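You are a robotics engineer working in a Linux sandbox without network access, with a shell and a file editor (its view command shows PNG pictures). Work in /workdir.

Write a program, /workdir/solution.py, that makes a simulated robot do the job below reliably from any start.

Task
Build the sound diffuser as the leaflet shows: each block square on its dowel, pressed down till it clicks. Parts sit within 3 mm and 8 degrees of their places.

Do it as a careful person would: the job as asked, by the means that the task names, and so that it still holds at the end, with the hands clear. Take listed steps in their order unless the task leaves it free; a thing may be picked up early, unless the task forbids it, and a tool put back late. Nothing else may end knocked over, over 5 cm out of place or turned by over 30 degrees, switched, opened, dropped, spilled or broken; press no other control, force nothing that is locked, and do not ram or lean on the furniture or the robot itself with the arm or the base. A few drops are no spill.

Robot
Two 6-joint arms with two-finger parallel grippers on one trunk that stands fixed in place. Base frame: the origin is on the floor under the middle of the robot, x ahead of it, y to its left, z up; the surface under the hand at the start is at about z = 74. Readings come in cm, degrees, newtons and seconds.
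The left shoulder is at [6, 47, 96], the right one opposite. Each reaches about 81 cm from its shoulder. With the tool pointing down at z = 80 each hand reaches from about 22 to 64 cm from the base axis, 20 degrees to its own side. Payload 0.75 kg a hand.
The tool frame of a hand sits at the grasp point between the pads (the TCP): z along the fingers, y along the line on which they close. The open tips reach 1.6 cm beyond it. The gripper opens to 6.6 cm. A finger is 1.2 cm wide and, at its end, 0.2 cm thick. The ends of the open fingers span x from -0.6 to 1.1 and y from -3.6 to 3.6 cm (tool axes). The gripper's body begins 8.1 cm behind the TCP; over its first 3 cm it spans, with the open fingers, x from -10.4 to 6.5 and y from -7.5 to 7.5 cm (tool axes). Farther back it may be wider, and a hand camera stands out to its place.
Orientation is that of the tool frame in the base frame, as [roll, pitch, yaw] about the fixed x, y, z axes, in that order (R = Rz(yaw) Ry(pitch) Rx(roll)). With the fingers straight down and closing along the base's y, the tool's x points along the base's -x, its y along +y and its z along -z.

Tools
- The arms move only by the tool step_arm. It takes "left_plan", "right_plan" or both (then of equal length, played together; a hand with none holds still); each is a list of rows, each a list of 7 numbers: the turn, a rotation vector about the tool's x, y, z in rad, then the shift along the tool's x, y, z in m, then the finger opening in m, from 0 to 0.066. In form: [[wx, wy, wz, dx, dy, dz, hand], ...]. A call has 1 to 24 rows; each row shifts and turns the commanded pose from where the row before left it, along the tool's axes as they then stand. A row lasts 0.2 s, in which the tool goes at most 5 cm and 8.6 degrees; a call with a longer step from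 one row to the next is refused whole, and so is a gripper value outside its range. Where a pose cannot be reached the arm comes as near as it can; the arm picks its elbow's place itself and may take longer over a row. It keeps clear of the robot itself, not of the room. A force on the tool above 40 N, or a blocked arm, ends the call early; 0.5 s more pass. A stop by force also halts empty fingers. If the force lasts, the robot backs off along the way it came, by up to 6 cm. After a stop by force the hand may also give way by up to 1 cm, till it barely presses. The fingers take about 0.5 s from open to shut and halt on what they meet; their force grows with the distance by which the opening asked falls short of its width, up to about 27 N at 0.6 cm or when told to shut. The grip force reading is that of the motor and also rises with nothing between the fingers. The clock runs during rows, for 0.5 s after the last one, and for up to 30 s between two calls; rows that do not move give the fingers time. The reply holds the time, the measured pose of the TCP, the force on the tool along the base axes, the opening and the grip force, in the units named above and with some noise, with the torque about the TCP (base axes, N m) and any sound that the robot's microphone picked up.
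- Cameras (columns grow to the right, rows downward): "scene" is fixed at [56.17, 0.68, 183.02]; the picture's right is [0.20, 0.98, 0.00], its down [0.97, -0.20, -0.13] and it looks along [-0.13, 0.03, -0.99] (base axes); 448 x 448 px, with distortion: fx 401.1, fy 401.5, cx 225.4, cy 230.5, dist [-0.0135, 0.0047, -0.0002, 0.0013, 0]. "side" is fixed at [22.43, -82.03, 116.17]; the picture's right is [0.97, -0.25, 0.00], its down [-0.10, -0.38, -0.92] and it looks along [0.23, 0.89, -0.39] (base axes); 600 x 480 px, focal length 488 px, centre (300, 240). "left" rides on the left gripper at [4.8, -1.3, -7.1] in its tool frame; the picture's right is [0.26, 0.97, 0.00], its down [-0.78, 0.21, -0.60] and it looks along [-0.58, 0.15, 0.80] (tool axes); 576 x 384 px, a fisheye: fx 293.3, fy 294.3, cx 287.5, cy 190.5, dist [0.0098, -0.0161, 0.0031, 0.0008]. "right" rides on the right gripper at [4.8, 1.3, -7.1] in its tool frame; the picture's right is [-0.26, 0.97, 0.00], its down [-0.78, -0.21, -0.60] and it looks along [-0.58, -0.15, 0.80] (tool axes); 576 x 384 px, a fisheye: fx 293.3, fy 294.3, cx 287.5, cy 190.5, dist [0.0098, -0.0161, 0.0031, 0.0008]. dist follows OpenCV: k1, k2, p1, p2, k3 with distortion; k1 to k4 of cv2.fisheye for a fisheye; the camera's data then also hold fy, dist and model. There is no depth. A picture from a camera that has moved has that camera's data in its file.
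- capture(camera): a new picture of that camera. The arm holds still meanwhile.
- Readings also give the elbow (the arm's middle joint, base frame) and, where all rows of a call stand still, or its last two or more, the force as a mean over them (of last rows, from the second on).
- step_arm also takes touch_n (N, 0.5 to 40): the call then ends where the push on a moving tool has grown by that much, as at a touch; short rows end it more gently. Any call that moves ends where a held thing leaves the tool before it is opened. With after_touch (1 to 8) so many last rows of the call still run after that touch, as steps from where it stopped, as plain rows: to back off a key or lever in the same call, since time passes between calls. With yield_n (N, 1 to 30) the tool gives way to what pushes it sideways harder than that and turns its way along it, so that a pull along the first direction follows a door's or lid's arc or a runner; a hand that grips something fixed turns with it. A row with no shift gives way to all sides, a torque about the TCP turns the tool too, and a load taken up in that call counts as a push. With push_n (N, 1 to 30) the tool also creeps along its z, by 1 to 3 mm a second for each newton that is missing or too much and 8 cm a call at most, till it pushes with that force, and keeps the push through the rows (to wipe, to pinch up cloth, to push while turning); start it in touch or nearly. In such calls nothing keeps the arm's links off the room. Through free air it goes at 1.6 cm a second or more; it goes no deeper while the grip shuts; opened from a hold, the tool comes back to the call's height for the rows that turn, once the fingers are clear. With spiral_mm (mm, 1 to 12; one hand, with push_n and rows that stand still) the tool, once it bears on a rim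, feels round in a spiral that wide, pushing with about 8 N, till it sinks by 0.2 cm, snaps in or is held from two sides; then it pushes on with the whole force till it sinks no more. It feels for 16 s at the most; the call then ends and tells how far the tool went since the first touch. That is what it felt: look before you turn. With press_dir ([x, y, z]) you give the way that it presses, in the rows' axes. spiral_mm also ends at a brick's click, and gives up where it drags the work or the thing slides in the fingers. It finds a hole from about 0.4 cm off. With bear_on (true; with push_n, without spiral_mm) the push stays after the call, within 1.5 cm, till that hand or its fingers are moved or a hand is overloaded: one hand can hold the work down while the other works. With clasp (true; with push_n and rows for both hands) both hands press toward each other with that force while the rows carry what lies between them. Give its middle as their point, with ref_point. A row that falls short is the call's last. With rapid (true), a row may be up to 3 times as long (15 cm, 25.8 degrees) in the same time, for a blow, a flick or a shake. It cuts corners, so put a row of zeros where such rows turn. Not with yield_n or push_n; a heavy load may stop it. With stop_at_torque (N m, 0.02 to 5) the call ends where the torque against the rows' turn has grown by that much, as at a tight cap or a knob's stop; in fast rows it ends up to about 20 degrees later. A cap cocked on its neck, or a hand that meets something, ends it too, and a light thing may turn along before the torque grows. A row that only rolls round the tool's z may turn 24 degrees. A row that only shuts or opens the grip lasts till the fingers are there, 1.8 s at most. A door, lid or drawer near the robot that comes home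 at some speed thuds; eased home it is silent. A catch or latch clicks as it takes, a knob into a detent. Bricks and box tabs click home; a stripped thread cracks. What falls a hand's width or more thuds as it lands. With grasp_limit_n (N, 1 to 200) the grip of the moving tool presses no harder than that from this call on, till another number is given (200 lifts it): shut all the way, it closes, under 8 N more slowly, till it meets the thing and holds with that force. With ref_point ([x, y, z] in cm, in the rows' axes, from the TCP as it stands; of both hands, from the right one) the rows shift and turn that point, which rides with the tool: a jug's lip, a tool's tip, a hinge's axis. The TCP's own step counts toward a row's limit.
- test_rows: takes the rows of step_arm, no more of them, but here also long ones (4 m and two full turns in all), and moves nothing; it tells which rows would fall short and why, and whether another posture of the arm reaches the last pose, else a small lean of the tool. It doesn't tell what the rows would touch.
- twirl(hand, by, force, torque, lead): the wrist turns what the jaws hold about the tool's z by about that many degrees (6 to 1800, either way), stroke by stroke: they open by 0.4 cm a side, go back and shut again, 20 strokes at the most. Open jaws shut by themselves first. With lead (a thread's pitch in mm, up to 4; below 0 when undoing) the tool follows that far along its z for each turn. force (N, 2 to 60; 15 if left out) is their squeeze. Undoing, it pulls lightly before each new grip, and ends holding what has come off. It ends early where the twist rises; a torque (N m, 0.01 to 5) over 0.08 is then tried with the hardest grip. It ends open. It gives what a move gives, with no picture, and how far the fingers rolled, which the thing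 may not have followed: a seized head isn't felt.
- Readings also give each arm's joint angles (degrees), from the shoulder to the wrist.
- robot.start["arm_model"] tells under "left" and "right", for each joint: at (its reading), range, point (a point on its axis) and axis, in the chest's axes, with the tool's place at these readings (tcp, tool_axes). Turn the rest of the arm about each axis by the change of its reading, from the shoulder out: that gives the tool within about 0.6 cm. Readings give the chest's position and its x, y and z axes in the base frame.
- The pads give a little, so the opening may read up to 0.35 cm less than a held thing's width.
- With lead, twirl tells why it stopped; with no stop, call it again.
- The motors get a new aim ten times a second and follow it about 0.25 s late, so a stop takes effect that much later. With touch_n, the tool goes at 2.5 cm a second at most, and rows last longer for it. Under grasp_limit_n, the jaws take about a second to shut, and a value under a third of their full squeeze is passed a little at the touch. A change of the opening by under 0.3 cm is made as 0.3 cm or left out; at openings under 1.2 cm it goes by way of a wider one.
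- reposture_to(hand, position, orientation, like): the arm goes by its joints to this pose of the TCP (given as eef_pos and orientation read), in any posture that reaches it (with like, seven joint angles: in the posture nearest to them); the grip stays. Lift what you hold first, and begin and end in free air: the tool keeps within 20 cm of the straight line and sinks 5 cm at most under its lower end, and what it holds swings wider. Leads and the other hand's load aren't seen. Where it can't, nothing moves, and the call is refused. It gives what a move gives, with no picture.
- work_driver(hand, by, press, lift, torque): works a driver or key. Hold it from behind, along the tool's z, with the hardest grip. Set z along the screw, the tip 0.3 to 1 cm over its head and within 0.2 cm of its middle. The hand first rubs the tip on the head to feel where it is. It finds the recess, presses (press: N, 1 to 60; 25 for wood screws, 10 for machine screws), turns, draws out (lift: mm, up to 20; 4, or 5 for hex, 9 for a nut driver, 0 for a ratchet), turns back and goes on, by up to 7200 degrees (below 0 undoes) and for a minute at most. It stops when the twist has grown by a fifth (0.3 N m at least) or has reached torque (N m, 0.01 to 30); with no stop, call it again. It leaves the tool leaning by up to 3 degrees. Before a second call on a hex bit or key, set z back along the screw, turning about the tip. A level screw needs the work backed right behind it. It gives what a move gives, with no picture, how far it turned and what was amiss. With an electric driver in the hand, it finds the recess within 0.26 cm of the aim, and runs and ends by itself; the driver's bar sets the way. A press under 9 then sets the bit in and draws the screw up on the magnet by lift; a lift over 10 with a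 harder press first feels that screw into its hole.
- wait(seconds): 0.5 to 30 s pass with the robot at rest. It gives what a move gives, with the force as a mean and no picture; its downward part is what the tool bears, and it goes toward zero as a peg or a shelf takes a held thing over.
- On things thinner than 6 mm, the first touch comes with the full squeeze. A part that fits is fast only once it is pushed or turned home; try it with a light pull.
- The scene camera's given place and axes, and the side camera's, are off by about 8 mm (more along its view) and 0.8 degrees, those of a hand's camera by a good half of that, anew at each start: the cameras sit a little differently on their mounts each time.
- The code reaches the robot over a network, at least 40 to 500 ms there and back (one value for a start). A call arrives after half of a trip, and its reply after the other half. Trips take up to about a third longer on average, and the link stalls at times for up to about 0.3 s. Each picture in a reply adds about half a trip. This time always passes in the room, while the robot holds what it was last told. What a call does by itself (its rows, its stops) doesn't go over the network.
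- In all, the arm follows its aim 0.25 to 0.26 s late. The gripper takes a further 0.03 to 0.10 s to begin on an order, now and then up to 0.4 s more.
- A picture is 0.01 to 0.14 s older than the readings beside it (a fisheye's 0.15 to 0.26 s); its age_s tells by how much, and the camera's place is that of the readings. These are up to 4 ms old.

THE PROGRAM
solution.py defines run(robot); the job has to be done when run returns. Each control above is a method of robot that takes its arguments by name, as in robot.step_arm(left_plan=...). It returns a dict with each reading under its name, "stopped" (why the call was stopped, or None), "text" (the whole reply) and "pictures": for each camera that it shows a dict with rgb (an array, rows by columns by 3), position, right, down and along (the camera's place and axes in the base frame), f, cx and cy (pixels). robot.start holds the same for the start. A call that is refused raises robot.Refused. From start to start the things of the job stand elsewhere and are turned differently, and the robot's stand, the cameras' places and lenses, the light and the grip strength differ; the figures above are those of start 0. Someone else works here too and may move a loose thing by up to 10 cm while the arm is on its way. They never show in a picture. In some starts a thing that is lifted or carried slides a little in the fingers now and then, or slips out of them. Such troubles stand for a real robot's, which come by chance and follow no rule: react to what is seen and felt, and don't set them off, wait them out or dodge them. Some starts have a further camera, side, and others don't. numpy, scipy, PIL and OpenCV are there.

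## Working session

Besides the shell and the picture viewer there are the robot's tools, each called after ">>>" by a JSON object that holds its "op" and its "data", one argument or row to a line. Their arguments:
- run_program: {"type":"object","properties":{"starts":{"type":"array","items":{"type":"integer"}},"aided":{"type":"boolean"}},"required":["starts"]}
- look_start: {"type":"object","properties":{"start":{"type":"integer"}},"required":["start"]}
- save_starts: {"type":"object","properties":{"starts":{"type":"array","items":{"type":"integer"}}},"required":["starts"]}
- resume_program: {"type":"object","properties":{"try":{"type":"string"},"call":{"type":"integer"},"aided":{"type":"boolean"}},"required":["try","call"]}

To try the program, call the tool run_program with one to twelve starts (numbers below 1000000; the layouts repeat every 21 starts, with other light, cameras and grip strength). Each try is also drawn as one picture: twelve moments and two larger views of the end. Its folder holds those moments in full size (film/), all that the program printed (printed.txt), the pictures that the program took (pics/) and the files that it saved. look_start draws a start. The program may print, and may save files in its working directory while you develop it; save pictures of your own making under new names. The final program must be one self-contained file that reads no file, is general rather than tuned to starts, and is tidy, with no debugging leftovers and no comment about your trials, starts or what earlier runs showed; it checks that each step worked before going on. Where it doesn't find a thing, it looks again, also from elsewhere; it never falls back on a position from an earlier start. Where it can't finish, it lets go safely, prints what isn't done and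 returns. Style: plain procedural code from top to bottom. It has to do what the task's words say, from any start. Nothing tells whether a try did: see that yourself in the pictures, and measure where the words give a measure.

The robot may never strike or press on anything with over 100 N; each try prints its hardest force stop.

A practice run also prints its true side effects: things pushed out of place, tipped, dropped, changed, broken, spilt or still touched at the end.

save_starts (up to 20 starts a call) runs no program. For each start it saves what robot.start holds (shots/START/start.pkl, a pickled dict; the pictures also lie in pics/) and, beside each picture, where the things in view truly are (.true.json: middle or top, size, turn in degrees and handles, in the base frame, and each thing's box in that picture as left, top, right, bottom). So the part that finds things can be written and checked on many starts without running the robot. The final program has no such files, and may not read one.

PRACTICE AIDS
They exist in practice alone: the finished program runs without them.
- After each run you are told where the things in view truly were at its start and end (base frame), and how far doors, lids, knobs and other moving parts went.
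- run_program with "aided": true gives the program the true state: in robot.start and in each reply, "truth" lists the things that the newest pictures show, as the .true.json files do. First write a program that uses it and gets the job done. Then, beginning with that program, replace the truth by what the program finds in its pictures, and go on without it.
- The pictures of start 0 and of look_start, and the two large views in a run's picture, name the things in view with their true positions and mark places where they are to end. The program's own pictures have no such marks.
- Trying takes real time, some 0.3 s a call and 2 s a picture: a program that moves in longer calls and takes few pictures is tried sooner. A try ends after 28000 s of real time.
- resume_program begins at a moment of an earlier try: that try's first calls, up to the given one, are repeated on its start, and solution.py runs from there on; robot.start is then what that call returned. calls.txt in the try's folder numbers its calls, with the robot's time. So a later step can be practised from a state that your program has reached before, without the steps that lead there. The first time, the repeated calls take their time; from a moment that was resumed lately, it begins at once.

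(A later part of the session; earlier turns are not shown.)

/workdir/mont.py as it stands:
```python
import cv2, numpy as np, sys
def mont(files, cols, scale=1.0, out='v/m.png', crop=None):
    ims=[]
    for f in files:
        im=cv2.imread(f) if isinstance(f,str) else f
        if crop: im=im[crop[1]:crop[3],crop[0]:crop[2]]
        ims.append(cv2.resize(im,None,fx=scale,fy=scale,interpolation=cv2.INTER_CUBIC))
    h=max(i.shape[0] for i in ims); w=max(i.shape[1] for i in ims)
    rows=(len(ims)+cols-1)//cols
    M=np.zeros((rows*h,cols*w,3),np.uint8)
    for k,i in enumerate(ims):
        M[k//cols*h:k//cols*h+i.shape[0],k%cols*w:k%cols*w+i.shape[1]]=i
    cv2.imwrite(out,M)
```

```bash
cd /workdir; cat src/a_geom.py src/b_kin.py src/e_motion.py
```

```text
"""Builds the sound diffuser: each block goes onto its dowel, the lowest first, and is pressed till it clicks.

Every picture is matched with a model of the board and the blocks, which also tells how far the arms' readings are
off. A block that cannot be seated straight from where it lies is set down in between and gripped anew.
"""
from itertools import product

import numpy as np
import cv2
from scipy.linalg import block_diag
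from scipy.spatial.transform import Rotation

# ---------------------------------------------------------------- geometry (cm, radians)

EY, EZ = np.eye(3)[1:]
RAD = np.pi / 180


def rot(w):
    return cv2.Rodrigues(np.asarray(w, float))[0]


def rotvec(R):
    return Rotation.from_matrix(R).as_rotvec()


def frame(R=None, p=(0, 0, 0)):
    T = np.eye(4)
    if R is not None:
        T[:3, :3] = R
    T[:3, 3] = p
    return T


def inv(T):
    return frame(T[:3, :3].T, -T[:3, :3].T @ T[:3, 3])


def apply(T, P):
    return np.asarray(P) @ T[:3, :3].T + T[:3, 3]


def shifted(T, d):
    return frame(T[:3, :3], T[:3, 3] + d)


def nudged(T, d):
    """T shifted by d[:3] and turned by d[3:] about its own origin, both along the outer axes."""
    return frame(rot(d[3:]) @ T[:3, :3], T[:3, 3] + d[:3])


def gap(A, B):
    """The nudge that takes A to B."""
    return np.r_[B[:3, 3] - A[:3, 3], rotvec(B[:3, :3] @ A[:3, :3].T)]


def unit(v):
    return v / (np.linalg.norm(v, axis=-1, keepdims=True) + 1e-12)


def camera_pose(pic):
    R = np.array([pic["right"], pic["down"], pic["along"]], float).T
    u, _, v = np.linalg.svd(R)
    return frame(u @ v, pic["position"])


def project(pic, P):
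    """Pixels of points that are given in the camera's frame."""
    x, y, z = P[..., 0], P[..., 1], P[..., 2]
    k = pic.get("dist", np.zeros(5))
    if pic.get("model") == "fisheye":
        r = np.hypot(x, y) + 1e-12
        t = np.arctan2(r, z)
        t2 = np.minimum(t * t, 2.5)
        s = t * (1 + t2 * (k[0] + t2 * (k[1] + t2 * (k[2] + t2 * k[3])))) / r
        u, v = x * s, y * s
    else:
        z = np.maximum(z, 1e-3)
        x, y = x / z, y / z
        r2 = np.minimum(x * x + y * y, 2.0)
        s = 1 + r2 * (k[0] + r2 * (k[1] + r2 * k[4]))
        u = x * s + 2 * k[2] * x * y + k[3] * (r2 + 2 * x * x)
        v = y * s + 2 * k[3] * x * y + k[2] * (r2 + 2 * y * y)
    return np.stack([pic["f"] * u + pic["cx"], pic.get("fy", pic["f"]) * v + pic["cy"]], -1)


def rays(pic, uv):
    """Unit rays in the camera's frame through these pixels."""
    c = np.array([pic["cx"], pic["cy"]])
    f = np.array([pic["f"], pic.get("fy", pic["f"])])
    m = (uv - c) / f
    for _ in range(5):
        if pic.get("model") == "fisheye":
            t = np.linalg.norm(m, axis=-1, keepdims=True) + 1e-12
            d = np.concatenate([m / t * np.sin(t), np.cos(t)], -1)
        else:
            d = unit(np.concatenate([m, np.ones_like(m[..., :1])], -1))
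        m = m + (uv - project(pic, d)) / f
    return d


# ---------------------------------------------------------------- arm kinematics

HANDS = ("left", "right")


def rz(a):
    c, s, o = np.cos(a), np.sin(a), np.zeros_like(a)
    return np.stack([c, -s, o, s, c, o, o, o, o + 1], -1).reshape(np.shape(a) + (3, 3))


def ry(a):
    c, s, o = np.cos(a), np.sin(a), np.zeros_like(a)
    return np.stack([c, o, s, o, o + 1, o, -s, o, c], -1).reshape(np.shape(a) + (3, 3))


def frames(R, p):
    T = np.zeros(np.broadcast_shapes(np.shape(R)[:-2], np.shape(p)[:-1]) + (4, 4))
    T[..., :3, :3], T[..., :3, 3], T[..., 3, 3] = R, p, 1
    return T


def learn_arm(start, hand):
    m = start["arm_model"][hand]
    p = np.array(m["point"], float)
    upper = p[3] - p[1]
    moving = [0, 1, 3, 4, 5, 6]
    return {
        "name": hand,
        "sign": np.sign(m["axis"][0][2]),
        "shoulder": p[1] + start["chest position"],
        "upper": np.linalg.norm(upper),
        "crook": np.arctan2(np.hypot(*upper[:2]), upper[2]) - m["at"][1] * RAD,
        "fore": np.linalg.norm(p[5] - p[3]),
        "hand": np.linalg.norm(np.array(m["tcp"]) - p[5]),
        "range": np.array(m["range"], float)[moving] * RAD,
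    }


def links(arm, q):
    """Elbow, wrist and tool frame for joint angles q (any number of sets)."""
    q = np.asarray(q, float)
    s = arm["sign"]
    base = rz(s * q[..., 0])
    elbow = arm["shoulder"] + arm["upper"] * (base @ ry(q[..., 1] + arm["crook"]))[..., 2]
    fore = base @ ry(q[..., 1] + q[..., 2])
    wrist = elbow + arm["fore"] * fore[..., 2]
    R = fore @ rz(s * q[..., 3]) @ ry(q[..., 4]) @ rz(s * q[..., 5])
    return elbow, wrist, frames(R, wrist + arm["hand"] * R[..., 2])


def forward(arm, q):
    return links(arm, q)[2]


def inverse(arm, T):
    """Joint angles for tool frames T (elbow up, wrist bent down); the arm is straight where T is too far."""
    s, a, b = arm["sign"], arm["upper"], arm["fore"]
    w = T[..., :3, 3] - arm["hand"] * T[..., :3, 2] - arm["shoulder"]
    d = np.linalg.norm(w, axis=-1)
    dd = np.clip(d, 5, a + b - 0.01)
    aim = np.arctan2(np.hypot(w[..., 0], w[..., 1]), w[..., 2])
    up = aim - np.arccos((a * a + dd * dd - b * b) / (2 * a * dd))
    fore = aim + np.arccos((b * b + dd * dd - a * a) / (2 * b * dd))
    bearing = np.arctan2(w[..., 1], w[..., 0])
    M = np.swapaxes(rz(bearing) @ ry(fore), -1, -2) @ T[..., :3, :3]
    return np.stack([s * bearing, up - arm["crook"], fore - up + arm["crook"],
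                     s * np.arctan2(M[..., 1, 2], M[..., 0, 2]),
                     np.arccos(np.clip(M[..., 2, 2], -1, 1)),
                     s * np.arctan2(M[..., 2, 1], -M[..., 2, 0])], -1)


def read_pose(reply, hand):
    R = Rotation.from_euler("xyz", reply[hand + "_orientation"], degrees=True).as_matrix()
    return frame(R, reply[hand + "_eef_pos"])


def pointing(p, heading=0.0, tilt=0.0, roll=0.0):
    """Tool frame at p whose fingers lean from straight down toward the heading; the camera trails them."""
    return frames(rz(np.asarray(heading, float)) @ ry(np.pi - np.asarray(tilt, float))
                  @ rz(np.asarray(roll, float)), p)


def jacobian(arm, q):
    T = forward(arm, q)
    return np.array([gap(T, U) for U in forward(arm, q + 1e-5 * np.eye(6))]).T / 1e-5


# The readings miss the true pose by: joint offsets, sag, play, a shift of the arm's base, one of the tool
# and a rest that holds only near one posture. These are their spreads.
FLAWS = np.r_[np.r_[np.full(6, 2.5), 1, 0.3, 0.4, 2, 2, 2, np.full(6, 0.2)] * RAD,
              0.3, 0.3, 0.6, np.full(3, 0.3 * RAD), np.repeat([0.15, 0.5 * RAD, 0.08, 0.25 * RAD], 3)]


def joint_error(arm, q, flaws):
    elbow, wrist, T = links(arm, q + 1e-5 * np.r_[np.zeros((1, 6)), np.eye(6)])
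    energy = 0.08 * elbow[:, 2] + 0.07 * wrist[:, 2] + 0.08 * (T[:, 2, 3] - 10 * T[:, 2, 2] - T[:, 2, 0])
    return flaws[:6] + flaws[6:12] * (energy[1:] - energy[0]) / 1e-5 + flaws[12:18] * arm["sense"]


def mounts(arm, flaws):
    base = nudged(frame(None, arm["shoulder"]), flaws[18:24]) @ frame(None, -arm["shoulder"])
    return base, nudged(np.eye(4), flaws[24:30] + flaws[30:])


def true_pose(arm, q=None, flaws=None):
    """Where the tool truly is at these readings of the joints."""
    q, flaws = arm["q"] if q is None else q, arm["flaws"] if flaws is None else flaws
    base, tool = mounts(arm, flaws)
    return base @ forward(arm, q + joint_error(arm, q, flaws)) @ tool


def joints_for(arm, T, near=None):
    """The readings at which the tool truly is at T; for many T, the error is taken near one posture."""
    base, tool = mounts(arm, arm["flaws"])
    q = inverse(arm, inv(base) @ T @ inv(tool))
    return q - joint_error(arm, q - arm["flaws"][:6] if near is None else near, arm["flaws"])


def room(arm, q):
    """How far (degrees) a posture is from the joints' ends, a straight elbow and a straight wrist."""
    ends = np.minimum(q - arm["range"][:, 0], arm["range"][:, 1] - q).min(-1) - 2 * RAD
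    elbow = q[..., 2] + min(0, arm["flaws"][2]) - arm["crook"] - 14 * RAD
    wrist = q[..., 4] + min(0, arm["flaws"][4]) - 14 * RAD
    return np.minimum(ends, np.minimum(elbow, wrist)) / RAD


# ---------------------------------------------------------------- moving an arm

STIFFNESS = np.array([100, 255, 400, 60, 120, 50.0])
FRICTION = np.array([0.18, 1.22, 0.41, 0.18, 0.22, 0.30]) * RAD
DROOP = np.array([0.05, 0.60, -0.20, 0.0, 0.20, 0.05]) * RAD
WIDE_OPEN = 6.6


class Setback(Exception):
    """A step did not work out; the job goes on from a new look at things."""


def take_arm(robot, hand):
    arm = learn_arm(robot.start, hand)
    T = read_pose(robot.start, hand)
    arm.update(robot=robot, aim=T, q=inverse(arm, T), sense=np.zeros(6), flaws=np.zeros(len(FLAWS)),
               friction=FRICTION, droop=DROOP, opening=WIDE_OPEN, width=WIDE_OPEN, held=None, clicks=0, way=0.0,
               in_step=True, nominal_mount=inv(T) @ camera_pose(robot.start["pictures"][hand]))
    arm["mount"] = arm["nominal_mount"]
    return arm


def note_pose(arm, T):
    q = inverse(arm, T)
    arm["sense"] = np.clip(arm["sense"] + (q - arm["q"]) / (0.3 * RAD), -1, 1)
    arm["way"] += np.abs(q - arm["q"]).max()
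    arm["q"] = q


def note_reply(arm, reply):
    hand = arm["name"]
    note_pose(arm, read_pose(reply, hand))
    arm["width"] = reply[hand + "_opening"]
    arm["force"] = np.array(reply[hand + "_contact_force"])  #dbg
    heard = [text for text in reply["text"].split("\n") if text.startswith("heard")]
    arm["clicks"] += any("snap" in text or "click" in text for text in heard)
    DBG['clock'] = reply['clock']  #dbg
    if heard: say('      %s' % heard)  #dbg


def send(arm, poses):
    """Command these tool poses, a row each or more where they lie too far apart."""
    rows = []
    for goal in poses:
        first, way = arm["aim"], gap(arm["aim"], goal)
        n = int(max(np.linalg.norm(way[:3]) / 4.8, np.linalg.norm(way[3:]) / (8.3 * RAD))) + 1
        for k in range(1, n + 1):
            pose = nudged(first, way * k / n)
            step = inv(arm["aim"]) @ pose
            rows.append(np.r_[rotvec(step[:3, :3]), step[:3, 3] / 100, min(arm["opening"] / 100, 0.066)].tolist())
            arm["aim"] = pose
    for k in range(0, len(rows), 24):
        reply = arm["robot"].step_arm(**{arm["name"] + "_plan": rows[k:k + 24]})
        note_reply(arm, reply)
        if reply["stopped"] or "out of reach" in reply["text"]:
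            say('      STOP', [x for x in reply['text'].split('\n') if not x.startswith(('left_', 'right_', 'chest'))])  #dbg
            arm["aim"], arm["in_step"] = read_pose(reply, arm["name"]), False
            raise Setback("the %s arm was stopped" % arm["name"])


def follow(arm, path, rest=0, learn=True):
    """Take the joints along a path, each aimed past its friction on the side to which it goes."""
    path = np.array(path)
    side = np.clip(np.diff(np.r_[[arm["q"]], path], axis=0) / (0.01 * RAD), -1, 1)
    side *= np.clip(np.abs(path - arm["q"]).max(0) / (0.05 * RAD), 0, 1)
    moved = np.abs(path[-1] - (path[-3] if len(path) > 2 else arm["q"])) > 0.1 * RAD
    aims = list(forward(arm, path - arm["droop"] + arm["friction"] * side))
    send(arm, aims + aims[-1:] * rest)
    dump(what='follow', hand=arm['name'], goal=path[-1], q=arm['q'], side=side[-1], moved=moved, droop=arm['droop'], friction=arm['friction'], learn=learn, n=len(path))  #dbg
    if learn:
        miss = np.clip(arm["q"] - path[-1], -0.8 * RAD, 0.8 * RAD) * moved
        arm["droop"] = DROOP + np.clip(arm["droop"] + 0.45 * miss - DROOP, -1.5 * RAD, 1.5 * RAD)
        arm["friction"] = np.clip(arm["friction"] - 0.08 * miss * side[-1], 0.5 * FRICTION, 1.6 * FRICTION)


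def paced(arm, stops, pace):
    """Rows along straight lines through these postures, slower at the two ends."""
    stops = np.array(stops)
    share = np.linspace(0, len(stops) - 1, 40 * (len(stops) - 1) + 1)
    dense = np.stack([np.interp(share, np.arange(len(stops)), c) for c in stops.T], 1)
    T = forward(arm, dense)
    shift = np.linalg.norm(np.diff(T[:, :3, 3], axis=0), axis=1)
    turn = np.linalg.norm(np.diff(T[:, :3, :3], axis=0), axis=(1, 2)) / np.sqrt(2)
    cost = np.max([shift / pace, turn / (7.5 * RAD), np.abs(np.diff(dense, axis=0)).max(1) / (9 * RAD)], 0)
    cost = np.r_[0, np.cumsum(cost + 1e-9)]
    n = int(cost[-1] + 0.6) + 2
    speed = np.minimum(1, np.minimum((np.arange(n) + 1) * 0.5, (n - np.arange(n)) ** 2 * 0.2))
    return np.stack([np.interp(np.cumsum(speed) / speed.sum() * cost[-1], cost, c) for c in dense.T], 1)


def line(arm, A, B, spacing=1.0):
    """Postures along the straight way from the true pose A to B, without the first."""
    way = gap(A, B)
    n = int(max(np.linalg.norm(way[:3]) / spacing, np.linalg.norm(way[3:]) / (4 * RAD))) + 1
    return np.array([joints_for(arm, nudged(A, way * k / n)) for k in range(1, n + 1)])


def glide(arm, T, pace=1.0, rest=0, learn=True):
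    path = line(arm, true_pose(arm), T, pace)
    if room(arm, path).min() < -4:
        raise Setback("a pose is out of the %s arm's reach" % arm["name"])
    if pace > 0.7:
        before = path[-2] if len(path) > 1 else arm["q"]
        path = np.r_[path[:-1], [0.3 * before + 0.7 * path[-1]], path[-1:]]
    follow(arm, path, rest, learn)


def set_fingers(arm, opening):
    arm["opening"] = opening
    send(arm, [arm["aim"]])


def bear_down(arm, newtons):
    """From where the tool bears on something, aim the soft joints so that it presses straight down."""
    lever = -jacobian(arm, arm["q"])[2] / 100
    aim = arm["q"] - arm["droop"] + newtons * lever / STIFFNESS + arm["friction"] * np.clip(lever * 20, -1, 1)
    now = inverse(arm, arm["aim"])
    send(arm, forward(arm, np.array([(now + aim) / 2, aim, aim])))


def ease_off(arm):
    send(arm, [forward(arm, arm["q"] - arm["droop"])] * 2)


def get_in_step(arm):
    """After a stop, give the robot a whole pose again, so that the rows start from a known one."""
    T = forward(arm, arm["q"] - arm["droop"])
    angles = Rotation.from_matrix(T[:3, :3]).as_euler("xyz", degrees=True)
    try:
        reply = arm["robot"].reposture_to(hand=arm["name"], position=T[:3, 3].tolist(), orientation=angles.tolist(),
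                                          like=np.insert(arm["q"] / RAD, 2, 0).tolist())
    except arm["robot"].Refused:
        return
    note_reply(arm, reply)
    arm["aim"], arm["in_step"] = read_pose(reply, arm["name"]) if reply["stopped"] else T, not reply["stopped"]
```

```bash
cd /workdir; sed -n 1,330p src/i_job.py
```

```text
# ---------------------------------------------------------------- looking round

# Places of the left hand (x, y, heading), mirrored for the right one: for waiting, and for the first look round.
PARKING = ((26, 50, 0), (19, 27, -57), (16, 68, 64))
TOUR = ((38, 38, -60), (44, 20, -70), (36, 6, -10), (35, 20, 35))


def park_pose(world, arm):
    """A place beside the work at which the arm hides least of the table from the scene camera."""
    side, pic = np.sign(arm["shoulder"][1]), world["robot"].start["pictures"]["scene"]
    table = np.stack(np.meshgrid(np.arange(28, 70, 3), np.arange(-36, 48, 3), [TABLE]), -1).reshape(-1, 3)
    poses, hidden = [pointing([x, y * side, TABLE + 31], heading * side * RAD) for x, y, heading in PARKING], []
    for T in poses:
        view = {"pic": pic, "rig": world["scene"]["T"], "mount": np.eye(4), "mask": np.zeros_like(pic["rgb"][..., 0])}
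        for hull in arm_hulls(arm, inverse(arm, T)):
            hide(view, hull, 3)
        hidden.append(1 - in_sight(view, pixels(view, table)).mean() + 0.03 * len(hidden))
    return poses[np.argmin(hidden)]


def park(world):
    """Take the busy arm out of the way; with a block in its hand it stays over the table."""
    arm = world["busy"]
    if arm and arm["held"]:
        travel(world, arm, pointing([33, 34 * np.sign(arm["shoulder"][1]), TABLE + 22]), 0)
    elif arm:
        travel(world, arm, arm["park"], 0)
        world["busy"] = None


def employ(world, arm):
    """Only one arm at a time is over the table."""
    if world["busy"] is not arm:
        park(world)
    world["busy"] = arm


def swing(arm, T):
    """A move high over the near part of the table, where nothing stands that tall."""
    for _ in range(3):
        try:
            return follow(arm, paced(arm, [arm["q"], joints_for(arm, T)], 4.0), 1)
        except Setback:
            get_in_step(arm)


def first_survey(world):
    """Find the things, and each arm's and camera's errors, from the scene camera and a tour of each hand."""
    robot, views = world["robot"], []
    for arm in world["arms"]:
        arm["park"] = park_pose(world, arm)
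        swing(arm, arm["park"])
    look(world, world["scene"])
    for arm in world["arms"]:
        side, shots = np.sign(arm["shoulder"][1]), []
        for x, y, heading in TOUR:
            swing(arm, pointing([x, y * side, TABLE + 20], heading * side * RAD))
            shots.append((robot.capture(camera=arm["name"])["pictures"][arm["name"]], arm["q"], arm["sense"]))
        arm["mount"] = find_mount([shot[0] for shot in shots], arm["nominal_mount"], WIDE_OPEN)
        for pic, arm["q"], arm["sense"] in shots:
            arm["way"] = 1.0
            views.append(digest(world, arm, pic)["view"])
        swing(arm, arm["park"])
    world["leaflet"] = find_leaflet(views + [look(world, world["scene"])["view"]])
    return True


def look_at(world, points, normals):
    """Look at these points with a hand's camera; if no hand gets a sight of them, with the scene camera."""
    arm, T = choose_viewpoint(world, np.array(points), np.array(normals))
    if arm:
        employ(world, arm)
        travel(world, arm, T)
    return look(world, arm or world["scene"])


def likely_place(result, thing):
    """Where a lost thing may be: at a patch of its colour that a view leaves unexplained, or where it was last."""
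    eye, last = eye_of(result["view"]), thing["T"][:3, 3]
    ways = [patch.mean(0) for patch in stray_patches(result["view"], result["model"], thing["kind"], True)[0]]
    places = [eye + way * (TABLE + 3 - eye[2]) / way[2] for way in ways]
    nearest = min(places, key=lambda place: np.linalg.norm(place - last), default=last)
    return nearest if np.linalg.norm(nearest - last) < 25 else last


def seek(world):
    """Look for the lost things: with the scene camera, then with the hands, at likely places and all over."""
    say('  SEEK', [t['kind'] for t in lost(world)])  #dbg
    park(world)
    overview = look(world, world["scene"])
    table = np.stack(np.meshgrid(np.arange(28, 76, 4), np.arange(-44, 58, 4), [TABLE + 2]), -1).reshape(-1, 3)
    for k in range(10):
        if not lost(world) or not len(table):
            break
        points, normal = table, EZ
        places = [likely_place(overview, thing) for thing in lost(world) if thing["T"] is not None]
        if places and k < 4:
            points = places[k % len(places)] * [1, 1, 0] + [0, 0, TABLE + 4] + CORNERS * [2 + k, 2 + k, 2]
            normal = unit(EZ + 0.5 * min(k, 1) * rz(np.array(2.1 * k))[0])
        view = look_at(world, points, np.tile(normal, (len(points), 1)))["view"]
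        table = table[~in_sight(view, pixels(view, table), 30) | (np.linalg.norm(table - eye_of(view), axis=1) > 38)]
    for thing in lost(world):
        thing["sought"] = True


def make_sure_of_board(world):
    """The bare cell tells which way round the board lies."""
    board = world["board"]
    for _ in range(4):
        if board["state"] == "lost":
            raise Setback("the board is not found")
        if len(on_board(world)) > 1 or board["bare"][0] - board["bare"][1:].max() > 3:
            return
        look_at(world, [apply(board["T"], dowel_foot((r, c)) + EZ) for r in (1, 2) for c in (1, 2)], [EZ] * 4)


def make_sure_of_holes(world, kind):
    """Look at the ends of the loose blocks of a kind till it is clear where their holes are."""
    for _ in range(5):
        unsure = [block for block in loose(world, kind) if block["hole"] * block["sure"] < 0.9]
        if not unsure:
            return
        faces = [end_face(block, end) for block in unsure for end in (-1, 1)]
        faces = [face for face in faces if face[2, 2] > -0.5]
        say('  holes', [(t['T'][:3, 3], t['hole']) for t in unsure])  #dbg
        look_at(world, [face[:3, 3] for face in faces], [face[:3, 2] for face in faces])


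# ---------------------------------------------------------------- taking, turning and seating blocks

# Offsets for further tries where a block stays on top of something: along and across the pads.
NUDGES = 0.13 * np.array([[0, 0], [0, 0], [1, 0], [-1, 0], [0, 1], [0, -1]])


def drawn_back(T, block):
    """The tool pose T, drawn up between its open fingers till their tips clear the block."""
    way = unit(EZ - T[2, 1] * T[:3, 1])
    return shifted(T, way * (max((corners(block) @ way).max() - T[:3, 3] @ way + 1.7, 0) + 1.5))


def pick(world, arm, block, grip, opening, askew=False):
    employ(world, arm)
    arm["opening"], planned, world["trying"] = opening, block["T"], [block["T"] @ grip]
    travel(world, arm, drawn_back(block["T"] @ grip, block))
    for _ in range(3):
        stir(world, [block], 0.25, 4)
        look(world, arm)
        moved = gap(planned, block["T"])
        if block["state"] != "loose" or np.linalg.norm(moved[:3]) > 2.5 or np.linalg.norm(moved[3:]) > 0.4:
            raise Setback("the %s block is not as it was" % block["kind"])
        miss = gap(true_pose(arm), drawn_back(block["T"] @ grip, block))
        say('    hover miss', deg(miss), 'moved', deg(moved))  #dbg
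        if np.linalg.norm(miss[:2]) < 0.5 and np.linalg.norm(miss[3:]) < 4 * RAD:
            break
        glide(arm, drawn_back(block["T"] @ grip, block), 1.0, 1)
    glide(arm, block["T"] @ grip, 1.0)
    if gap(true_pose(arm), block["T"] @ grip)[2] < -0.7:
        raise Setback("the fingers met something")
    say('    grip miss', deg(gap(true_pose(arm), block['T'] @ grip)), arm['force'])  #dbg
    span = 2 * block["half"][abs(grip[:3, 1]).argmax()]
    set_fingers(arm, span - SQUEEZE)
    send(arm, [arm["aim"]])
    if not span - 0.55 < arm["width"] < span + (1.8 if askew else 0.35):
        raise Setback("the fingers did not close on the block")
    block.update(state="held", hold=inv(true_pose(arm)) @ block["T"], span=span, askew=askew, fit_to_seat=not askew)
    arm["held"] = block
    glide(arm, raised(true_pose(arm), 3.0), 1.0, 1)
    look_with_block(world, arm)


def slipped(arm):
    return arm["held"] and arm["width"] < arm["held"]["span"] - 0.7


def look_with_block(world, arm):
    """Tells whether the block still sits in the fingers as it did."""
    before = arm["held"]["hold"]
    look(world, arm)
    say('    hold change', deg(gap(before, arm['held']['hold'])), arm['held']['seen'], world['views'][-1]['held'][:3], 'width', arm['width'])  #dbg
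    if slipped(arm):
        raise Setback("the block has slipped out")
    return (abs(gap(before, arm["held"]["hold"])) < np.repeat([0.8, 10 * RAD], 3)).all()


def check_hold(world, arm):
    if not look_with_block(world, arm):
        world["trying"] = []
        raise Setback("the block has slid in the fingers")


def held_pose(arm):
    return true_pose(arm) @ arm["held"]["hold"]


def bring(arm, T, pace=0.7, rest=0, learn=True):
    glide(arm, T @ inv(arm["held"]["hold"]), pace, rest, learn)


def let_go(arm):
    block, arm["held"] = arm["held"], None
    set_fingers(arm, WIDE_OPEN if block["askew"] else OPEN)
    glide(arm, drawn_back(true_pose(arm), block), 1.0, 1, False)


def set_down(world, arm, T):
    block = arm["held"]
    world["trying"] = [T @ inv(block["hold"])]
    travel(world, arm, raised(T, 3.0) @ inv(block["hold"]))
    check_hold(world, arm)
    if clearances([heights(world, 0.2)], T, outline(dict(block, T=np.eye(4))))[0] < -0.7:
        raise Setback("the place is not free any more")
    bring(arm, raised(T, 0.5))
    bring(arm, raised(T, -0.05), 0.4, 0, False)
    say('    set down miss', deg(gap(held_pose(arm), T)), arm['force'])  #dbg
    doubt = on_level(0.8, 15) if block["askew"] else on_level(0.3, 4)
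    put(world, block, shifted(T, (held_pose(arm) - T)[:3, 3] * [1, 1, 0]), doubt)
    block.update(level=True, sure=True)
    let_go(arm)
    look(world, arm)


def foot_miss(arm, seat):
    """From the seat to where the held block's lower end is."""
    foot = -EZ * arm["held"]["half"][2]
    return apply(held_pose(arm), foot) - apply(seat, foot)


def sink(arm, seat, aside, height):
    """Lower the held block's foot to this height over its seat in small steps; tells whether nothing held it up."""
    start, droops = foot_miss(arm, seat)[2], [arm["droop"]]
    for z in np.linspace(start, height, int(abs(start - height) / 0.32) + 2)[1:]:
        droops.append(arm["droop"])
        bring(arm, shifted(seat, aside + z * EZ))
        if foot_miss(arm, seat)[2] > z + 0.42:
            arm["droop"] = droops[-2]
            bring(arm, shifted(seat, aside + z * EZ), learn=False)
        if foot_miss(arm, seat)[2] > z + 0.42:
            return False
    return True


def look_at_seat(world, arm, cell):
    before = seat_pose(world["board"], cell)
    check_hold(world, arm)
    if world["board"]["state"] == "lost" or np.linalg.norm(gap(before, seat_pose(world["board"], cell))[:3]) > 2:
        raise Setback("the board has moved")
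    if not arm["held"]["seen"]:
        arm["held"]["fit_to_seat"] = False
        raise Setback("the held block cannot be made out")


def line_up(world, arm, cell, yaw, aside, level):
    """Hold the block just over a level, at an offset from its seat, as exactly as the camera and the joints allow."""
    for looks in range(3):
        seat = seat_pose(world["board"], cell, yaw)
        if looks or foot_miss(arm, seat)[2] > level + 2:
            bring(arm, shifted(seat, aside + EZ * (level + (1.1 if level == DOWEL_HEIGHT else 1.5))), 0.7, 1)
        if foot_miss(arm, seat)[2] > level + 0.8:
            sink(arm, seat, aside, level + 0.65)
        read = foot_miss(arm, seat) - aside  #dbg
        look_at_seat(world, arm, cell)
        miss = foot_miss(arm, seat_pose(world["board"], cell, yaw)) - aside
        say('    line up', level, aside * 10, 'read', read * 10, 'seen', miss * 10, 'turn', deg(gap(held_pose(arm), seat))[3:], arm['force'])  #dbg
        if np.linalg.norm(miss[:2]) < 0.16 + 0.04 * looks:
            return


def lower_onto_dowel(world, arm, cell, yaw):
    """Take the block down past each neighbour's top and onto the dowel; tells whether it went."""
    round_it = neighbours(world, cell)
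    stalls = {level: 0 for level in [DOWEL_HEIGHT] + [length for _, length in round_it]}
    for _ in range(16):
        ahead = [level for level in stalls if level < foot_miss(arm, seat_pose(world["board"], cell, yaw))[2] + 0.25]
        if not ahead or stalls[max(ahead)] == len(NUDGES):
            return not ahead
        level = max(ahead)
        away = sum((np.r_[step, 0] * (0.14 if length == level else 0.07) / np.abs(step).sum() ** 2
                    for step, length in round_it if length >= level > DOWEL_HEIGHT), np.zeros(3))
        across = true_pose(arm)[:3, 1] * [1, 1, 0]
        nudge = NUDGES[stalls[level]] @ [np.cross(EZ, across), across]
        aside = nudge - world["board"]["T"][:3, :3] @ away.clip(-0.15, 0.15)
        line_up(world, arm, cell, yaw, aside, level)
        seat = seat_pose(world["board"], cell, yaw)
        passed = sink(arm, seat, aside, level - 0.7)
        say('    level', level, 'foot', foot_miss(arm, seat) * 10, arm['force'], passed, stalls[level])  #dbg
        for newtons in (6, 9) if level == DOWEL_HEIGHT and not passed else ():
            if foot_miss(arm, seat)[2] > level - 0.35:
                bear_down(arm, newtons)
                say('    coax', newtons, foot_miss(arm, seat) * 10, arm['force'])  #dbg
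        if arm["clicks"]:
            return True
        if foot_miss(arm, seat)[2] > level - 0.35:
            stalls[level] += 1
            bring(arm, shifted(seat, foot_miss(arm, seat) + 1.0 * EZ), 0.7, 1, False)
    return False


def press(arm, forces):
    """Press straight down, harder and harder, till there is a click."""
    for newtons in forces:
        if arm["clicks"]:
            break
        bear_down(arm, newtons)
        say('    press', newtons, 'z %.2f' % true_pose(arm)[2, 3], arm['force'], arm['clicks'])  #dbg
    ease_off(arm)


def seat_block(world, arm, cell, T):
    block, board = arm["held"], world["board"]
    yaw = np.round(rotvec(board["T"][:3, :3].T @ T[:3, :3])[2] / (np.pi / 2)) * np.pi / 2
    entry, grip = entry_height(world, cell), T @ inv(block["hold"])
    world["trying"], higher = [grip], raised(grip, entry + 1.5)
    travel(world, arm, higher if room(arm, joints_for(arm, higher)) > 3 else raised(grip, entry))
    look_at_seat(world, arm, cell)
    bring(arm, raised(seat_pose(board, cell, yaw), entry), 0.7, 1)
    arm["clicks"] = 0
    went_on = lower_onto_dowel(world, arm, cell, yaw)
    if went_on:
        bring(arm, raised(seat_pose(board, cell, yaw), -0.1), 0.4, 0, False)
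        press(arm, (8, 14, 20))
    if went_on and not arm["clicks"]:
        send(arm, [arm["aim"]])
        look_with_block(world, arm)
        went_on = foot_miss(arm, seat_pose(board, cell, yaw))[2] < 0.9
        say('    no click', foot_miss(arm, seat_pose(board, cell, yaw)) * 10)  #dbg
    if not went_on:
        raise Setback("the block does not go onto its dowel")
    put_on_board(world, block, cell, seat_pose(board, cell, yaw))
```

```bash
cd /workdir; sed -n 330,610p src/i_job.py
```

```text
    put_on_board(world, block, cell, seat_pose(board, cell, yaw))
    try:
        let_go(arm)
    finally:
        block["home"] = arm["clicks"] > 0
    stir(world, on_board(world), 0.1, 0.7)
    look(world, arm)


def go_to_seated(world, arm, block, T, hover):
    """Bring the open hand to the pose hover, on its way to the pose T at a block on the board, and look."""
    employ(world, arm)
    arm["opening"], world["trying"], before = OPEN, [T], block["T"]
    travel(world, arm, hover)
    result = look(world, arm)
    if block["state"] != "seated" or np.linalg.norm(gap(before, block["T"])[:3]) > 2:
        raise Setback("the board has moved")
    return result


def square_seat(world, block):
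    return named_like(seat_pose(world["board"], block["cell"]), block["T"])


def measure_twist(world, block, result):
    """How far a block is turned from square on its dowel, by the best of several fits to a view."""
    seat, others = square_seat(world, block), [b for b in result["model"] if b.get("number") != block["number"]]
    rivals = [dict(block, T=seat @ frame(rz(np.array(a * RAD)))) for a in (0, 5, -5, 10, -10, 15, -15, 20, -20)]
    support = [polish(result["view"], others, [rival], on_level(0.1, 4)) for rival in rivals]
    twist = gap(seat, rivals[np.argmax(support)]["T"])[5] * (max(support) > 0.5)
    say('    twist %.1f' % (twist / RAD), np.array(support))  #dbg
    put_on_board(world, block, block["cell"], seat @ frame(rz(np.array(twist))))
    return twist


def square_up(world, block):
    """Turn a block that sits askew on its dowel square, by shutting the fingers on it in line with the board."""
    grips = grips_for(block["kind"])[0].reshape(-1, 4, 4)
    arm, T = choose_pose(world, block, square_seat(world, block) @ grips, 4.5, OPEN)
    say('  SQUARE', block['cell'], deg(gap(square_seat(world, block), block['T'])))  #dbg
    grip = inv(world["board"]["T"]) @ T
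    go_to_seated(world, arm, block, T, drawn_back(T, block))
    glide(arm, drawn_back(world["board"]["T"] @ grip, block), 1.0, 1)
    glide(arm, world["board"]["T"] @ grip, 0.7)
    for opening in (SIDE - SQUEEZE, SIDE - SQUEEZE, OPEN):
        set_fingers(arm, opening)
    put_on_board(world, block, block["cell"], square_seat(world, block))
    glide(arm, drawn_back(true_pose(arm), block), 1.0, 1, False)
    stir(world, on_board(world), 0.2, 2)
    look(world, arm)


def press_home(world, block):
    """Press a block that is on its dowel down with the shut fingertips; one that sits askew is squared instead,
    for once it has clicked it no longer turns."""
    arm, T = choose_pose(world, block, fingertip_poses(apply(block["T"], EZ * block["half"][2])), 2.0, 0.0)
    touch = inv(world["board"]["T"]) @ T
    twist = measure_twist(world, block, go_to_seated(world, arm, block, T, raised(T, 2.2)))
    if abs(twist) > 3.5 * RAD and block["pressed"] <= 2:
        square_up(world, block)
        return
    set_fingers(arm, 0.0)
    glide(arm, raised(world["board"]["T"] @ touch, 1.2), 0.7)
    glide(arm, raised(world["board"]["T"] @ touch, -0.1), 0.4, 0, False)
    press(arm, (12, 20, 26, 31, 35))
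    glide(arm, raised(true_pose(arm), 2.5), 1.0, 0, False)
    set_fingers(arm, OPEN)


def make_fast(world, block):
    """One more try at a block that has not clicked yet; a click at any moment of it counts."""
    block["pressed"] += 1
    for arm in world["arms"]:
        arm["clicks"] = 0
    try:
        press_home(world, block)
    finally:
        block["home"] = any(arm["clicks"] for arm in world["arms"])


# ---------------------------------------------------------------- the job

# So many steps in a row may pass without a further block getting home.
PATIENCE = 24


def next_cell(world, kind=None):
    """The leaflet's order, lowest blocks first; among equals the cell that is hardest to reach."""
    taken = [thing["cell"] for thing in world["things"]]
    free = [cell for cell in CELLS if cell not in taken and kind in (None, PLAN[cell[0]][cell[1]])]
    return min(free, default=None, key=lambda cell: (
        LENGTH[PLAN[cell[0]][cell[1]]],
        -min(np.linalg.norm(seat_pose(world["board"], cell)[:3, 3] - arm["shoulder"]) for arm in world["arms"])))


def loose(world, kind=None):
    return [t for t in known(world) if not t["cell"] and t["kind"] in ((kind,) if kind else LENGTH)]


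def note_fallen_onto_dowels(world):
    """A block that slipped right over its dowel only needs pressing."""
    for block in loose(world):
        cell = min(CELLS, key=lambda cell: np.linalg.norm(gap(seat_pose(world["board"], cell), block["T"])[:2]))
        seat = seat_pose(world["board"], cell)
        off = abs(gap(seat, named_like(block["T"], seat)))
        if PLAN[cell[0]][cell[1]] == block["kind"] and (off < [0.35, 0.35, 0.7, 0.1, 0.1, 0.1]).all() \
                and cell not in [thing["cell"] for thing in world["things"]]:
            put_on_board(world, block, cell, seat)


def fetch(world, blocks, must_move):
    """Take up that one of these blocks of a kind which gets to its cell most easily; tells whether one was taken."""
    cell, clear = next_cell(world, blocks[0]["kind"]), [block for block in blocks if block["hole"] >= 0.5]
    for leeway in (0.0, 1.0) if clear else ():
        plan = make_plan(world, cell, leeway, blocks[0] if must_move else None)
        (cost, arm, grip), block = min(((choose_grip(world, plan, b, leeway), b) for b in clear), key=lambda e: e[0][0])
        say('  FETCH', cell, block['kind'], block['T'][:3, 3], block['T'][:3, 2], 'cost %.1f' % cost, arm['name'], 'grip', grip[:3, 3], grip[:3, 2], grip[:3, 0], 'onward %.1f' % plan['onward'].min(), 'clock', DBG.get('clock'))  #dbg
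        if np.isfinite(cost):
            pick(world, arm, block, grip, OPEN - 0.7 * leeway)
            return True
    for block in blocks if must_move or not clear or np.isfinite(plan["onward"].min()) else ():
        cost, arm, grip, opening = choose_rough_grip(world, block)
        say('  HAUL', block['T'][:3, 3], block['T'][:3, 2], 'cost %.1f' % cost, arm and (arm['name'], 'grip', grip[:3, 3], grip[:3, 2], grip[:3, 1], opening))  #dbg
        if np.isfinite(cost):
            pick(world, arm, block, grip, opening, True)
            return True
    return False


def shove(world, block):
    """Push a block that cannot be gripped where it is; tells whether there is a way to."""
    cost, arm, T, stroke = choose_shove(world, block)
    say('  SHOVE', block['kind'], block['T'][:3, 3], 'cost %.1f' % cost, stroke)  #dbg
    if not np.isfinite(cost):
        return False
    employ(world, arm)
    arm["opening"], touch, world["trying"] = OPEN, inv(block["T"]) @ T, [T]
    travel(world, arm, raised(T, corners(block)[:, 2].max() - T[2, 3] + 3.5))
    look(world, arm)
    if block["state"] != "loose" or np.linalg.norm(gap(T, block["T"] @ touch)[:3]) > 1.5:
        raise Setback("the %s block is not as it was" % block["kind"])
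    set_fingers(arm, 0.0)
    glide(arm, block["T"] @ touch, 1.0)
    block.update(state="lost", sought=False, T=shifted(block["T"], stroke - SHOVE_GAP * unit(stroke)))
    world["views"] = []
    glide(arm, shifted(true_pose(arm), stroke), 0.5, 0, False)
    glide(arm, shifted(true_pose(arm), 3 * EZ - unit(stroke)), 1.0, 0, False)
    set_fingers(arm, OPEN)
    return True


def take_next(world):
    """Take a block that has fallen on or against something, else one for the next cell, else one that is in the way."""
    cell, board = next_cell(world), world["board"]
    kind, site = PLAN[cell[0]][cell[1]], dict(board, half=board["half"] + [0.5, 0.5, 15])
    make_sure_of_holes(world, kind)
    wanted = loose(world, kind)
    fallen = [b for b in loose(world) if not b["level"] and b["kind"] == kind or collides(b, [site])]
    fallen.sort(key=lambda block: -block["T"][2, 3])
    if any(fetch(world, [block], True) for block in fallen) or wanted and fetch(world, wanted, False):
        return
    spots = [dict(block, half=block["half"] + 3.5) for block in wanted + fallen]
    spots.append(dict(board, T=seat_pose(board, cell), half=np.full(3, 10.0)))
    in_the_way = [b for b in loose(world) if collides(b, [spot for spot in spots if spot["T"] is not b["T"]])]
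    world["rng"].shuffle(in_the_way)
    if wanted and any(fetch(world, [b], True) for b in in_the_way) or any(shove(world, b) for b in fallen + wanted):
        return
    for thing in lost(world):
        thing["sought"] = False
    raise Setback("no %s block can be taken" % kind)


def next_step(world):
    """Do the next piece of the job; tells whether any was left."""
    arm, world["trying"] = holder(world), []
    if arm and world["board"]["state"] != "lost":
        cell = next_cell(world, arm["held"]["kind"])
        T, is_seat = choose_station(world, arm, cell, arm["held"]["fit_to_seat"] and cell == next_cell(world))
        if is_seat:
            seat_block(world, arm, cell, T)
        else:
            set_down(world, arm, T)
        return True
    look(world, world["scene"])
    if any(not thing["sought"] for thing in lost(world)) or world["board"]["state"] == "lost":
        seek(world)
    make_sure_of_board(world)
    if arm:
        return True
    note_fallen_onto_dowels(world)
    unclicked = [block for block in on_board(world)[1:] if not block["home"] and block["pressed"] < 5]
    if unclicked:
        make_fast(world, unclicked[0])
    elif next_cell(world):
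        take_next(world)
    return bool(unclicked or next_cell(world))


def recover(world):
    """After a setback: note a lost block or else the pose that failed, free the fingers and draw the hand up."""
    arm, tried = world["busy"], world["trying"]
    world["trying"] = []
    if arm is None:
        return
    if not arm["in_step"]:
        get_in_step(arm)
    if slipped(arm):
        last = frame(None, np.minimum(held_pose(arm)[:3, 3], [99, 99, TABLE + 9]))
        arm["held"].update(state="lost", T=last, hole=0.0, sought=False)
        arm["held"], world["views"] = None, []
    else:
        world["failed"] += tried
    if not arm["held"]:
        set_fingers(arm, OPEN)
    maps, here = [heights(world, 1.0)], true_pose(arm)
    lifts = np.arange(0.0, 13.0)
    poses = raised(here, lifts)
    usable = room(arm, joints_for(arm, poses, arm["q"])) > -3
    clear = clearances(maps, poses, carried_points(arm))[0] > 1.5
    lift = lifts[usable & clear][0] if (usable & clear).any() else lifts[usable].max(initial=0)
    if lift:
        glide(arm, raised(here, lift), 1.0, 0, False)


def put_away(world):
    arm = holder(world)
    if arm:
        set_down(world, arm, choose_station(world, arm, next_cell(world, arm["held"]["kind"]), False)[0])


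def lay_down(world):
    """Lower a block for which there is no proper place onto whatever is under it, and let go."""
    arm = holder(world)
    if arm:
        height = clearances([heights(world, 0.2)], true_pose(arm), carried_points(arm))[0]
        glide(arm, raised(true_pose(arm), 0.2 - height), 1.0, 0, False)
        put(world, arm["held"], held_pose(arm), spread(1.0, 8))
        let_go(arm)


def attempt(step, world):
    """A step's result; None after a setback, from which the arm then recovers."""
    for action in (step, recover, recover):
        try:
            result = action(world)
            return result if action is step else None
        except (Setback, world["robot"].Refused, ValueError, cv2.error) as trouble:
            world["trouble"] = str(trouble)
            if not isinstance(trouble, Setback): say('EXCEPTION', __import__('traceback').format_exc())  #dbg
            say('SETBACK', trouble, DBG.get('clock'))  #dbg
            DBG['setbacks'] = DBG.get('setbacks', 0) + 1  #dbg
    return None


def blocks_home(world):
    return [thing["cell"] for thing in world["things"] if thing["home"]]


def run(robot):
    world = make_world(robot)
    DBG['world'] = world  #dbg
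    surveyed = any(attempt(first_survey, world) for _ in range(3))
    fruitless = 0
    while surveyed and fruitless < PATIENCE:
        before = len(blocks_home(world))
        if attempt(next_step, world) is False:
            break
        fruitless = 0 if len(blocks_home(world)) > before else fruitless + 1
    for step in (put_away, put_away, lay_down, park, park, park):
        attempt(step, world)
    look(world, world["scene"])  #dbg
    missing = [cell for cell in CELLS if cell not in blocks_home(world)]
    for row, column in missing:
        print("not done: the %s block in row %d, column %d" % (PLAN[row][column], row + 1, column + 1))
    print("last setback: %s" % world["trouble"] if missing else "all blocks have clicked home")
    print("setbacks", DBG.get('setbacks'), "clock", DBG["clock"], "looks", DBG.get("n"), "home", len(blocks_home(world)))  #dbg
```

```bash
cd /workdir; cat dev.py dbg.py t60.py drops.py; ls runs | tail -30
```

```text
import pickle, json, glob, numpy as np, cv2
from mont import mont
def load_src(G):
    G.setdefault('DBG',{});G.setdefault('say',lambda *a:None);G.setdefault('report',lambda *a:None);G.setdefault('snapshot',lambda *a,**k:None);G.setdefault('dump',lambda **k:None);G.setdefault('deg',lambda g:np.r_[g[:3]*10,np.degrees(g[3:])].round(1))
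    for f in sorted(glob.glob('/workdir/src/*.py')):
        exec(compile(open(f).read(),f,'exec'),G)
def shot(i):
    s=pickle.load(open('/workdir/shots/%d/start.pkl'%i,'rb'))
    T={}
    for c in s['pictures']:
        for t in json.load(open('/workdir/shots/%d/pics/000_%s.true.json'%(i,c)))['things']:
            T[(t['name'],tuple(t['centre']))]=t
    return s,list(T.values())
def truth_pose(t):
    from scipy.spatial.transform import Rotation as R
    T=np.eye(4);T[:3,3]=t['centre']
    if t['tilt']>45:
        T[:3,:3]=R.from_euler('ZY',[t['yaw'],t['tilt']],degrees=True).as_matrix()
    else:
        T[:3,:3]=R.from_euler('z',t['yaw'],degrees=True).as_matrix()
    return T
np.set_printoptions(precision=2,suppress=True,linewidth=160)
def draw(view,scale=2,G=None):
    im=cv2.resize(view['pic']['rgb'][...,::-1],None,fx=scale,fy=scale,interpolation=cv2.INTER_CUBIC)
    c,_=cv2.findContours(view['mask'],cv2.RETR_LIST,cv2.CHAIN_APPROX_NONE)
    for k in c: cv2.polylines(im,[np.int32((k+.5)*scale)],True,(255,120,0),1)
    if 'edges' in view:
        for uv,g,ok in zip(*view['edges']):
            cv2.circle(im,tuple(np.int32(((uv+.5)*scale-.5)*16)),16,(0,255,0) if ok else (0,0,255),-1,cv2.LINE_AA,4)
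    return im
KC=np.array([[60,60,60],[0,140,200],[200,255,255],[0,60,255],[200,200,0],[200,0,160]])
def kinds_img(view): return (view['kinds']@KC).astype(np.uint8)
def truth_bodies(T,G):
    B=[]
    for t in T:
        k=t['name'].split()[0]
        if k=='diffuser':
            R=G['rz'](np.radians(t['yaw']+90.));B.insert(0,G['make_board'](G['frame'](R,np.array(t['centre'])+R@[-1.2,0,0])))
        else:
            P=truth_pose(t)
            if k=='cream' and abs(P[2,3]-75.2)<.11: P[2,3]=75.25
            B.append(G['make_block'](k,P))
    return B
def read_log(folder):
    L=[]
    with open(folder+'/log.pkl','rb') as f:
        while True:
            try: L.append(pickle.load(f))
            except EOFError: return L
def all_truth(L):
    T={}
    for l in L:
        for t in (l.get('truth') or l.get('start',{}).get('truth',[])): T[(t['name'],tuple(np.round(np.array(t['centre'])/2)))]=t
    return list(T.values())
def run_pics(folder): return sorted([f for f in glob.glob(folder+'/pics/*.png') if '/000_' not in f],key=lambda f:int(f.split('/')[-1].split('_')[0]))
def load_pic(f):
    p=json.load(open(f[:-4]+'.json'));p['rgb']=cv2.imread(f)[...,::-1].copy();return p
class Fake:
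    def __init__(s,folder): s.start={'pictures':{c:load_pic(folder+'/pics/000_%s.png'%c) for c in('scene','left','right')}}
def restore(folder,n,L=None):
    "world, source, pic as they were before look n"
    import zlib,copy
    e=copy.deepcopy([l for l in (L or read_log(folder)) if l['what']=='before' and l['n']==n][0]);w=e['world']
    w['ground']=np.frombuffer(zlib.decompress(w['ground']),np.int8).reshape(328,608)/30.;w['robot']=Fake(folder)
    by={a['name']:a for a in w['arms']};w['busy']=by.get(w['busy']);by['scene']=w['scene'];w['views']=[];w.setdefault('failed',[])
    return w,by[e['source']],dict(e['pic'],rgb=cv2.imread(run_pics(folder)[n])[...,::-1].copy())
def wrap(a,period=2*np.pi): return (a+period/2)%period-period/2
import pickle, time, os
np.set_printoptions(precision=2,suppress=True,linewidth=250,legacy='1.25')
DBG={'out':None,'log':[],'t0':time.time(),'n':0}
def say(*a):
    if DBG['out'] is None: DBG['out']=open('out.txt','w')
    print(' '.join(str(x) for x in a).replace('array',''),file=DBG['out']);DBG['out'].flush()
def dump(**k):
    with open('log.pkl','ab') as f: pickle.dump(k,f)
def deg(g): return np.r_[g[:3]*10,g[3:]/RAD].round(1)
def report(world,source,result):
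    view=result['view'];n=DBG['n'];DBG['n']+=1;s=1.5
    im=cv2.resize(view['pic']['rgb'][...,::-1],None,fx=s,fy=s,interpolation=cv2.INTER_CUBIC)
    for k in cv2.findContours(view['mask'],cv2.RETR_LIST,cv2.CHAIN_APPROX_NONE)[0]: cv2.polylines(im,[np.int32((k+.5)*s)],True,(255,120,0),1)
    for e,col in ((view.get('edges'),(0,255,0)),(view.get('held',[None]*4)[3],(255,255,0))):
        if e:
            for uv,g,ok in zip(*e): cv2.circle(im,tuple(np.int32(((uv+.5)*s-.5)*16)),18,col if ok else (0,0,255),-1,cv2.LINE_AA,4)
    cv2.putText(im,str(n),(5,20),0,.7,(255,255,255),2);cv2.imwrite('k%03d.jpg'%n,im,[1,85])
    t=view.get('tally');msg=''
    if t: msg='sup %d/%d'%(t[1][:,1].sum(),t[1][:,0].sum())
    say('      [%d] %s known %d right %d vague %s wrong %s %s'%(n,source['name'],len(known(world)),len(result['right']),result['vague'],result['wrong'],msg))
    cp=lambda d:{k:v for k,v in d.items() if k!='robot'}
    dump(what='look',n=n,source=source['name'],rig=view['rig'],mount=view['mount'],truth=DBG.get('truth'),things=[cp(t) for t in world['things']],arm=cp(source),leaflet=world['leaflet'])
def snapshot(world,source=None,pic=None,what='before'):
    import zlib
    w={k:v for k,v in world.items() if k not in('robot','ground','arms','busy','views')}
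    w['arms']=[{k:v for k,v in a.items() if k!='robot'} for a in world['arms']]
    w['ground']=zlib.compress(np.int8(world['ground']*30).tobytes(),1);w['busy']=world['busy'] and world['busy']['name'];w['nviews']=len(world['views'])
    dump(what=what,n=DBG['n'],world=w,source=source and source['name'],pic=pic and {k:v for k,v in pic.items() if k!='rgb'},clock=DBG.get('clock'))
# natural slips: where the hand stopped and where the block was found
from dev import *
import sys,re
load_src(globals())
for F in sorted(glob.glob('runs/019_*')+glob.glob('runs/022_*')+glob.glob('runs/025_*')+glob.glob('runs/016_*')+glob.glob('runs/02[01]_*')):
    try: lines=open(F+'/out.txt').read().split('\n')
    except: continue
    hits=[i for i,l in enumerate(lines) if 'left the tool' in l]
    if not hits: continue
    L=read_log(F);B={l['n']:l for l in L if l['what']=='before'}
    for i in hits:
        n=next(int(re.search(r'\[(\d+)\]',l).group(1)) for l in lines[i:] if re.match(r'\s+\[\d+\] ',l))
        row=re.search(r'row (\d+)',lines[i]).group(1)
        w0,w1=B[n-1]['world'],B[n]['world']
        k=[j for j,a in enumerate(w0['arms']) if a['held']]
        if not k: print(F,'?');continue
        a0=w0['arms'][k[0]];num=a0['held']['number'];a1=w1['arms'][k[0]]
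        p0=(true_pose(a0)@a0['held']['hold'])[:3,3];p1=(true_pose(a1)@a0['held']['hold'])[:3,3]
        end=next((B[m]['world']['things'][num]['T'][:3,3] for m in range(n+1,n+14) if m in B and B[m]['world']['things'][num]['state']!='lost'),None)
        print(F[5:],a0['held']['kind'],'row',row,'from',p0,'stop(+lift)',p1,'found',end,'d',None if end is None else (end-p1)[:2])
# practice only: let the held block go at random moments to exercise the recovery
_send=send
DROP={'rng':None,'n':0}
def send(arm,poses):
    if DROP['rng'] is None: DROP['rng']=np.random.default_rng(int(abs(arm['robot'].start['left_eef_pos'][2])*1000))
    r=DROP['rng']
    lifted=arm['held'] and corners(dict(arm['held'],T=held_pose(arm)))[:,2].min()>TABLE+1.5
    if lifted and arm['opening']<arm['held']['span'] and DROP['n']<DROP_MAX and r.random()<(DROP_P if len(poses)>6 else DROP_P/40):
        k=int(r.integers(1,len(poses)+1));DROP['n']+=1
        _send(arm,poses[:k])
        say('DROP',arm['held']['kind'],'row',k,'of',len(poses),held_pose(arm)[:3,3],DBG.get('clock'))
        o=arm['opening'];set_fingers(arm,o+2.6);set_fingers(arm,o);_send(arm,[arm['aim']])
        raise Setback('injected drop')
    return _send(arm,poses)
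DROP_P,DROP_MAX=0.16,7
022_start223
023_start215
023_start216
024_start212
024_start215
024_start216
025_start224
025_start225
025_start226
025_start227
025_start228
025_start229
025_start230
025_start231
025_start232
025_start233
025_start234
025_start235
026_start236
026_start237
026_start238
026_start239
026_start240
026_start241
026_start242
026_start243
026_start244
026_start245
026_start246
026_start247
```

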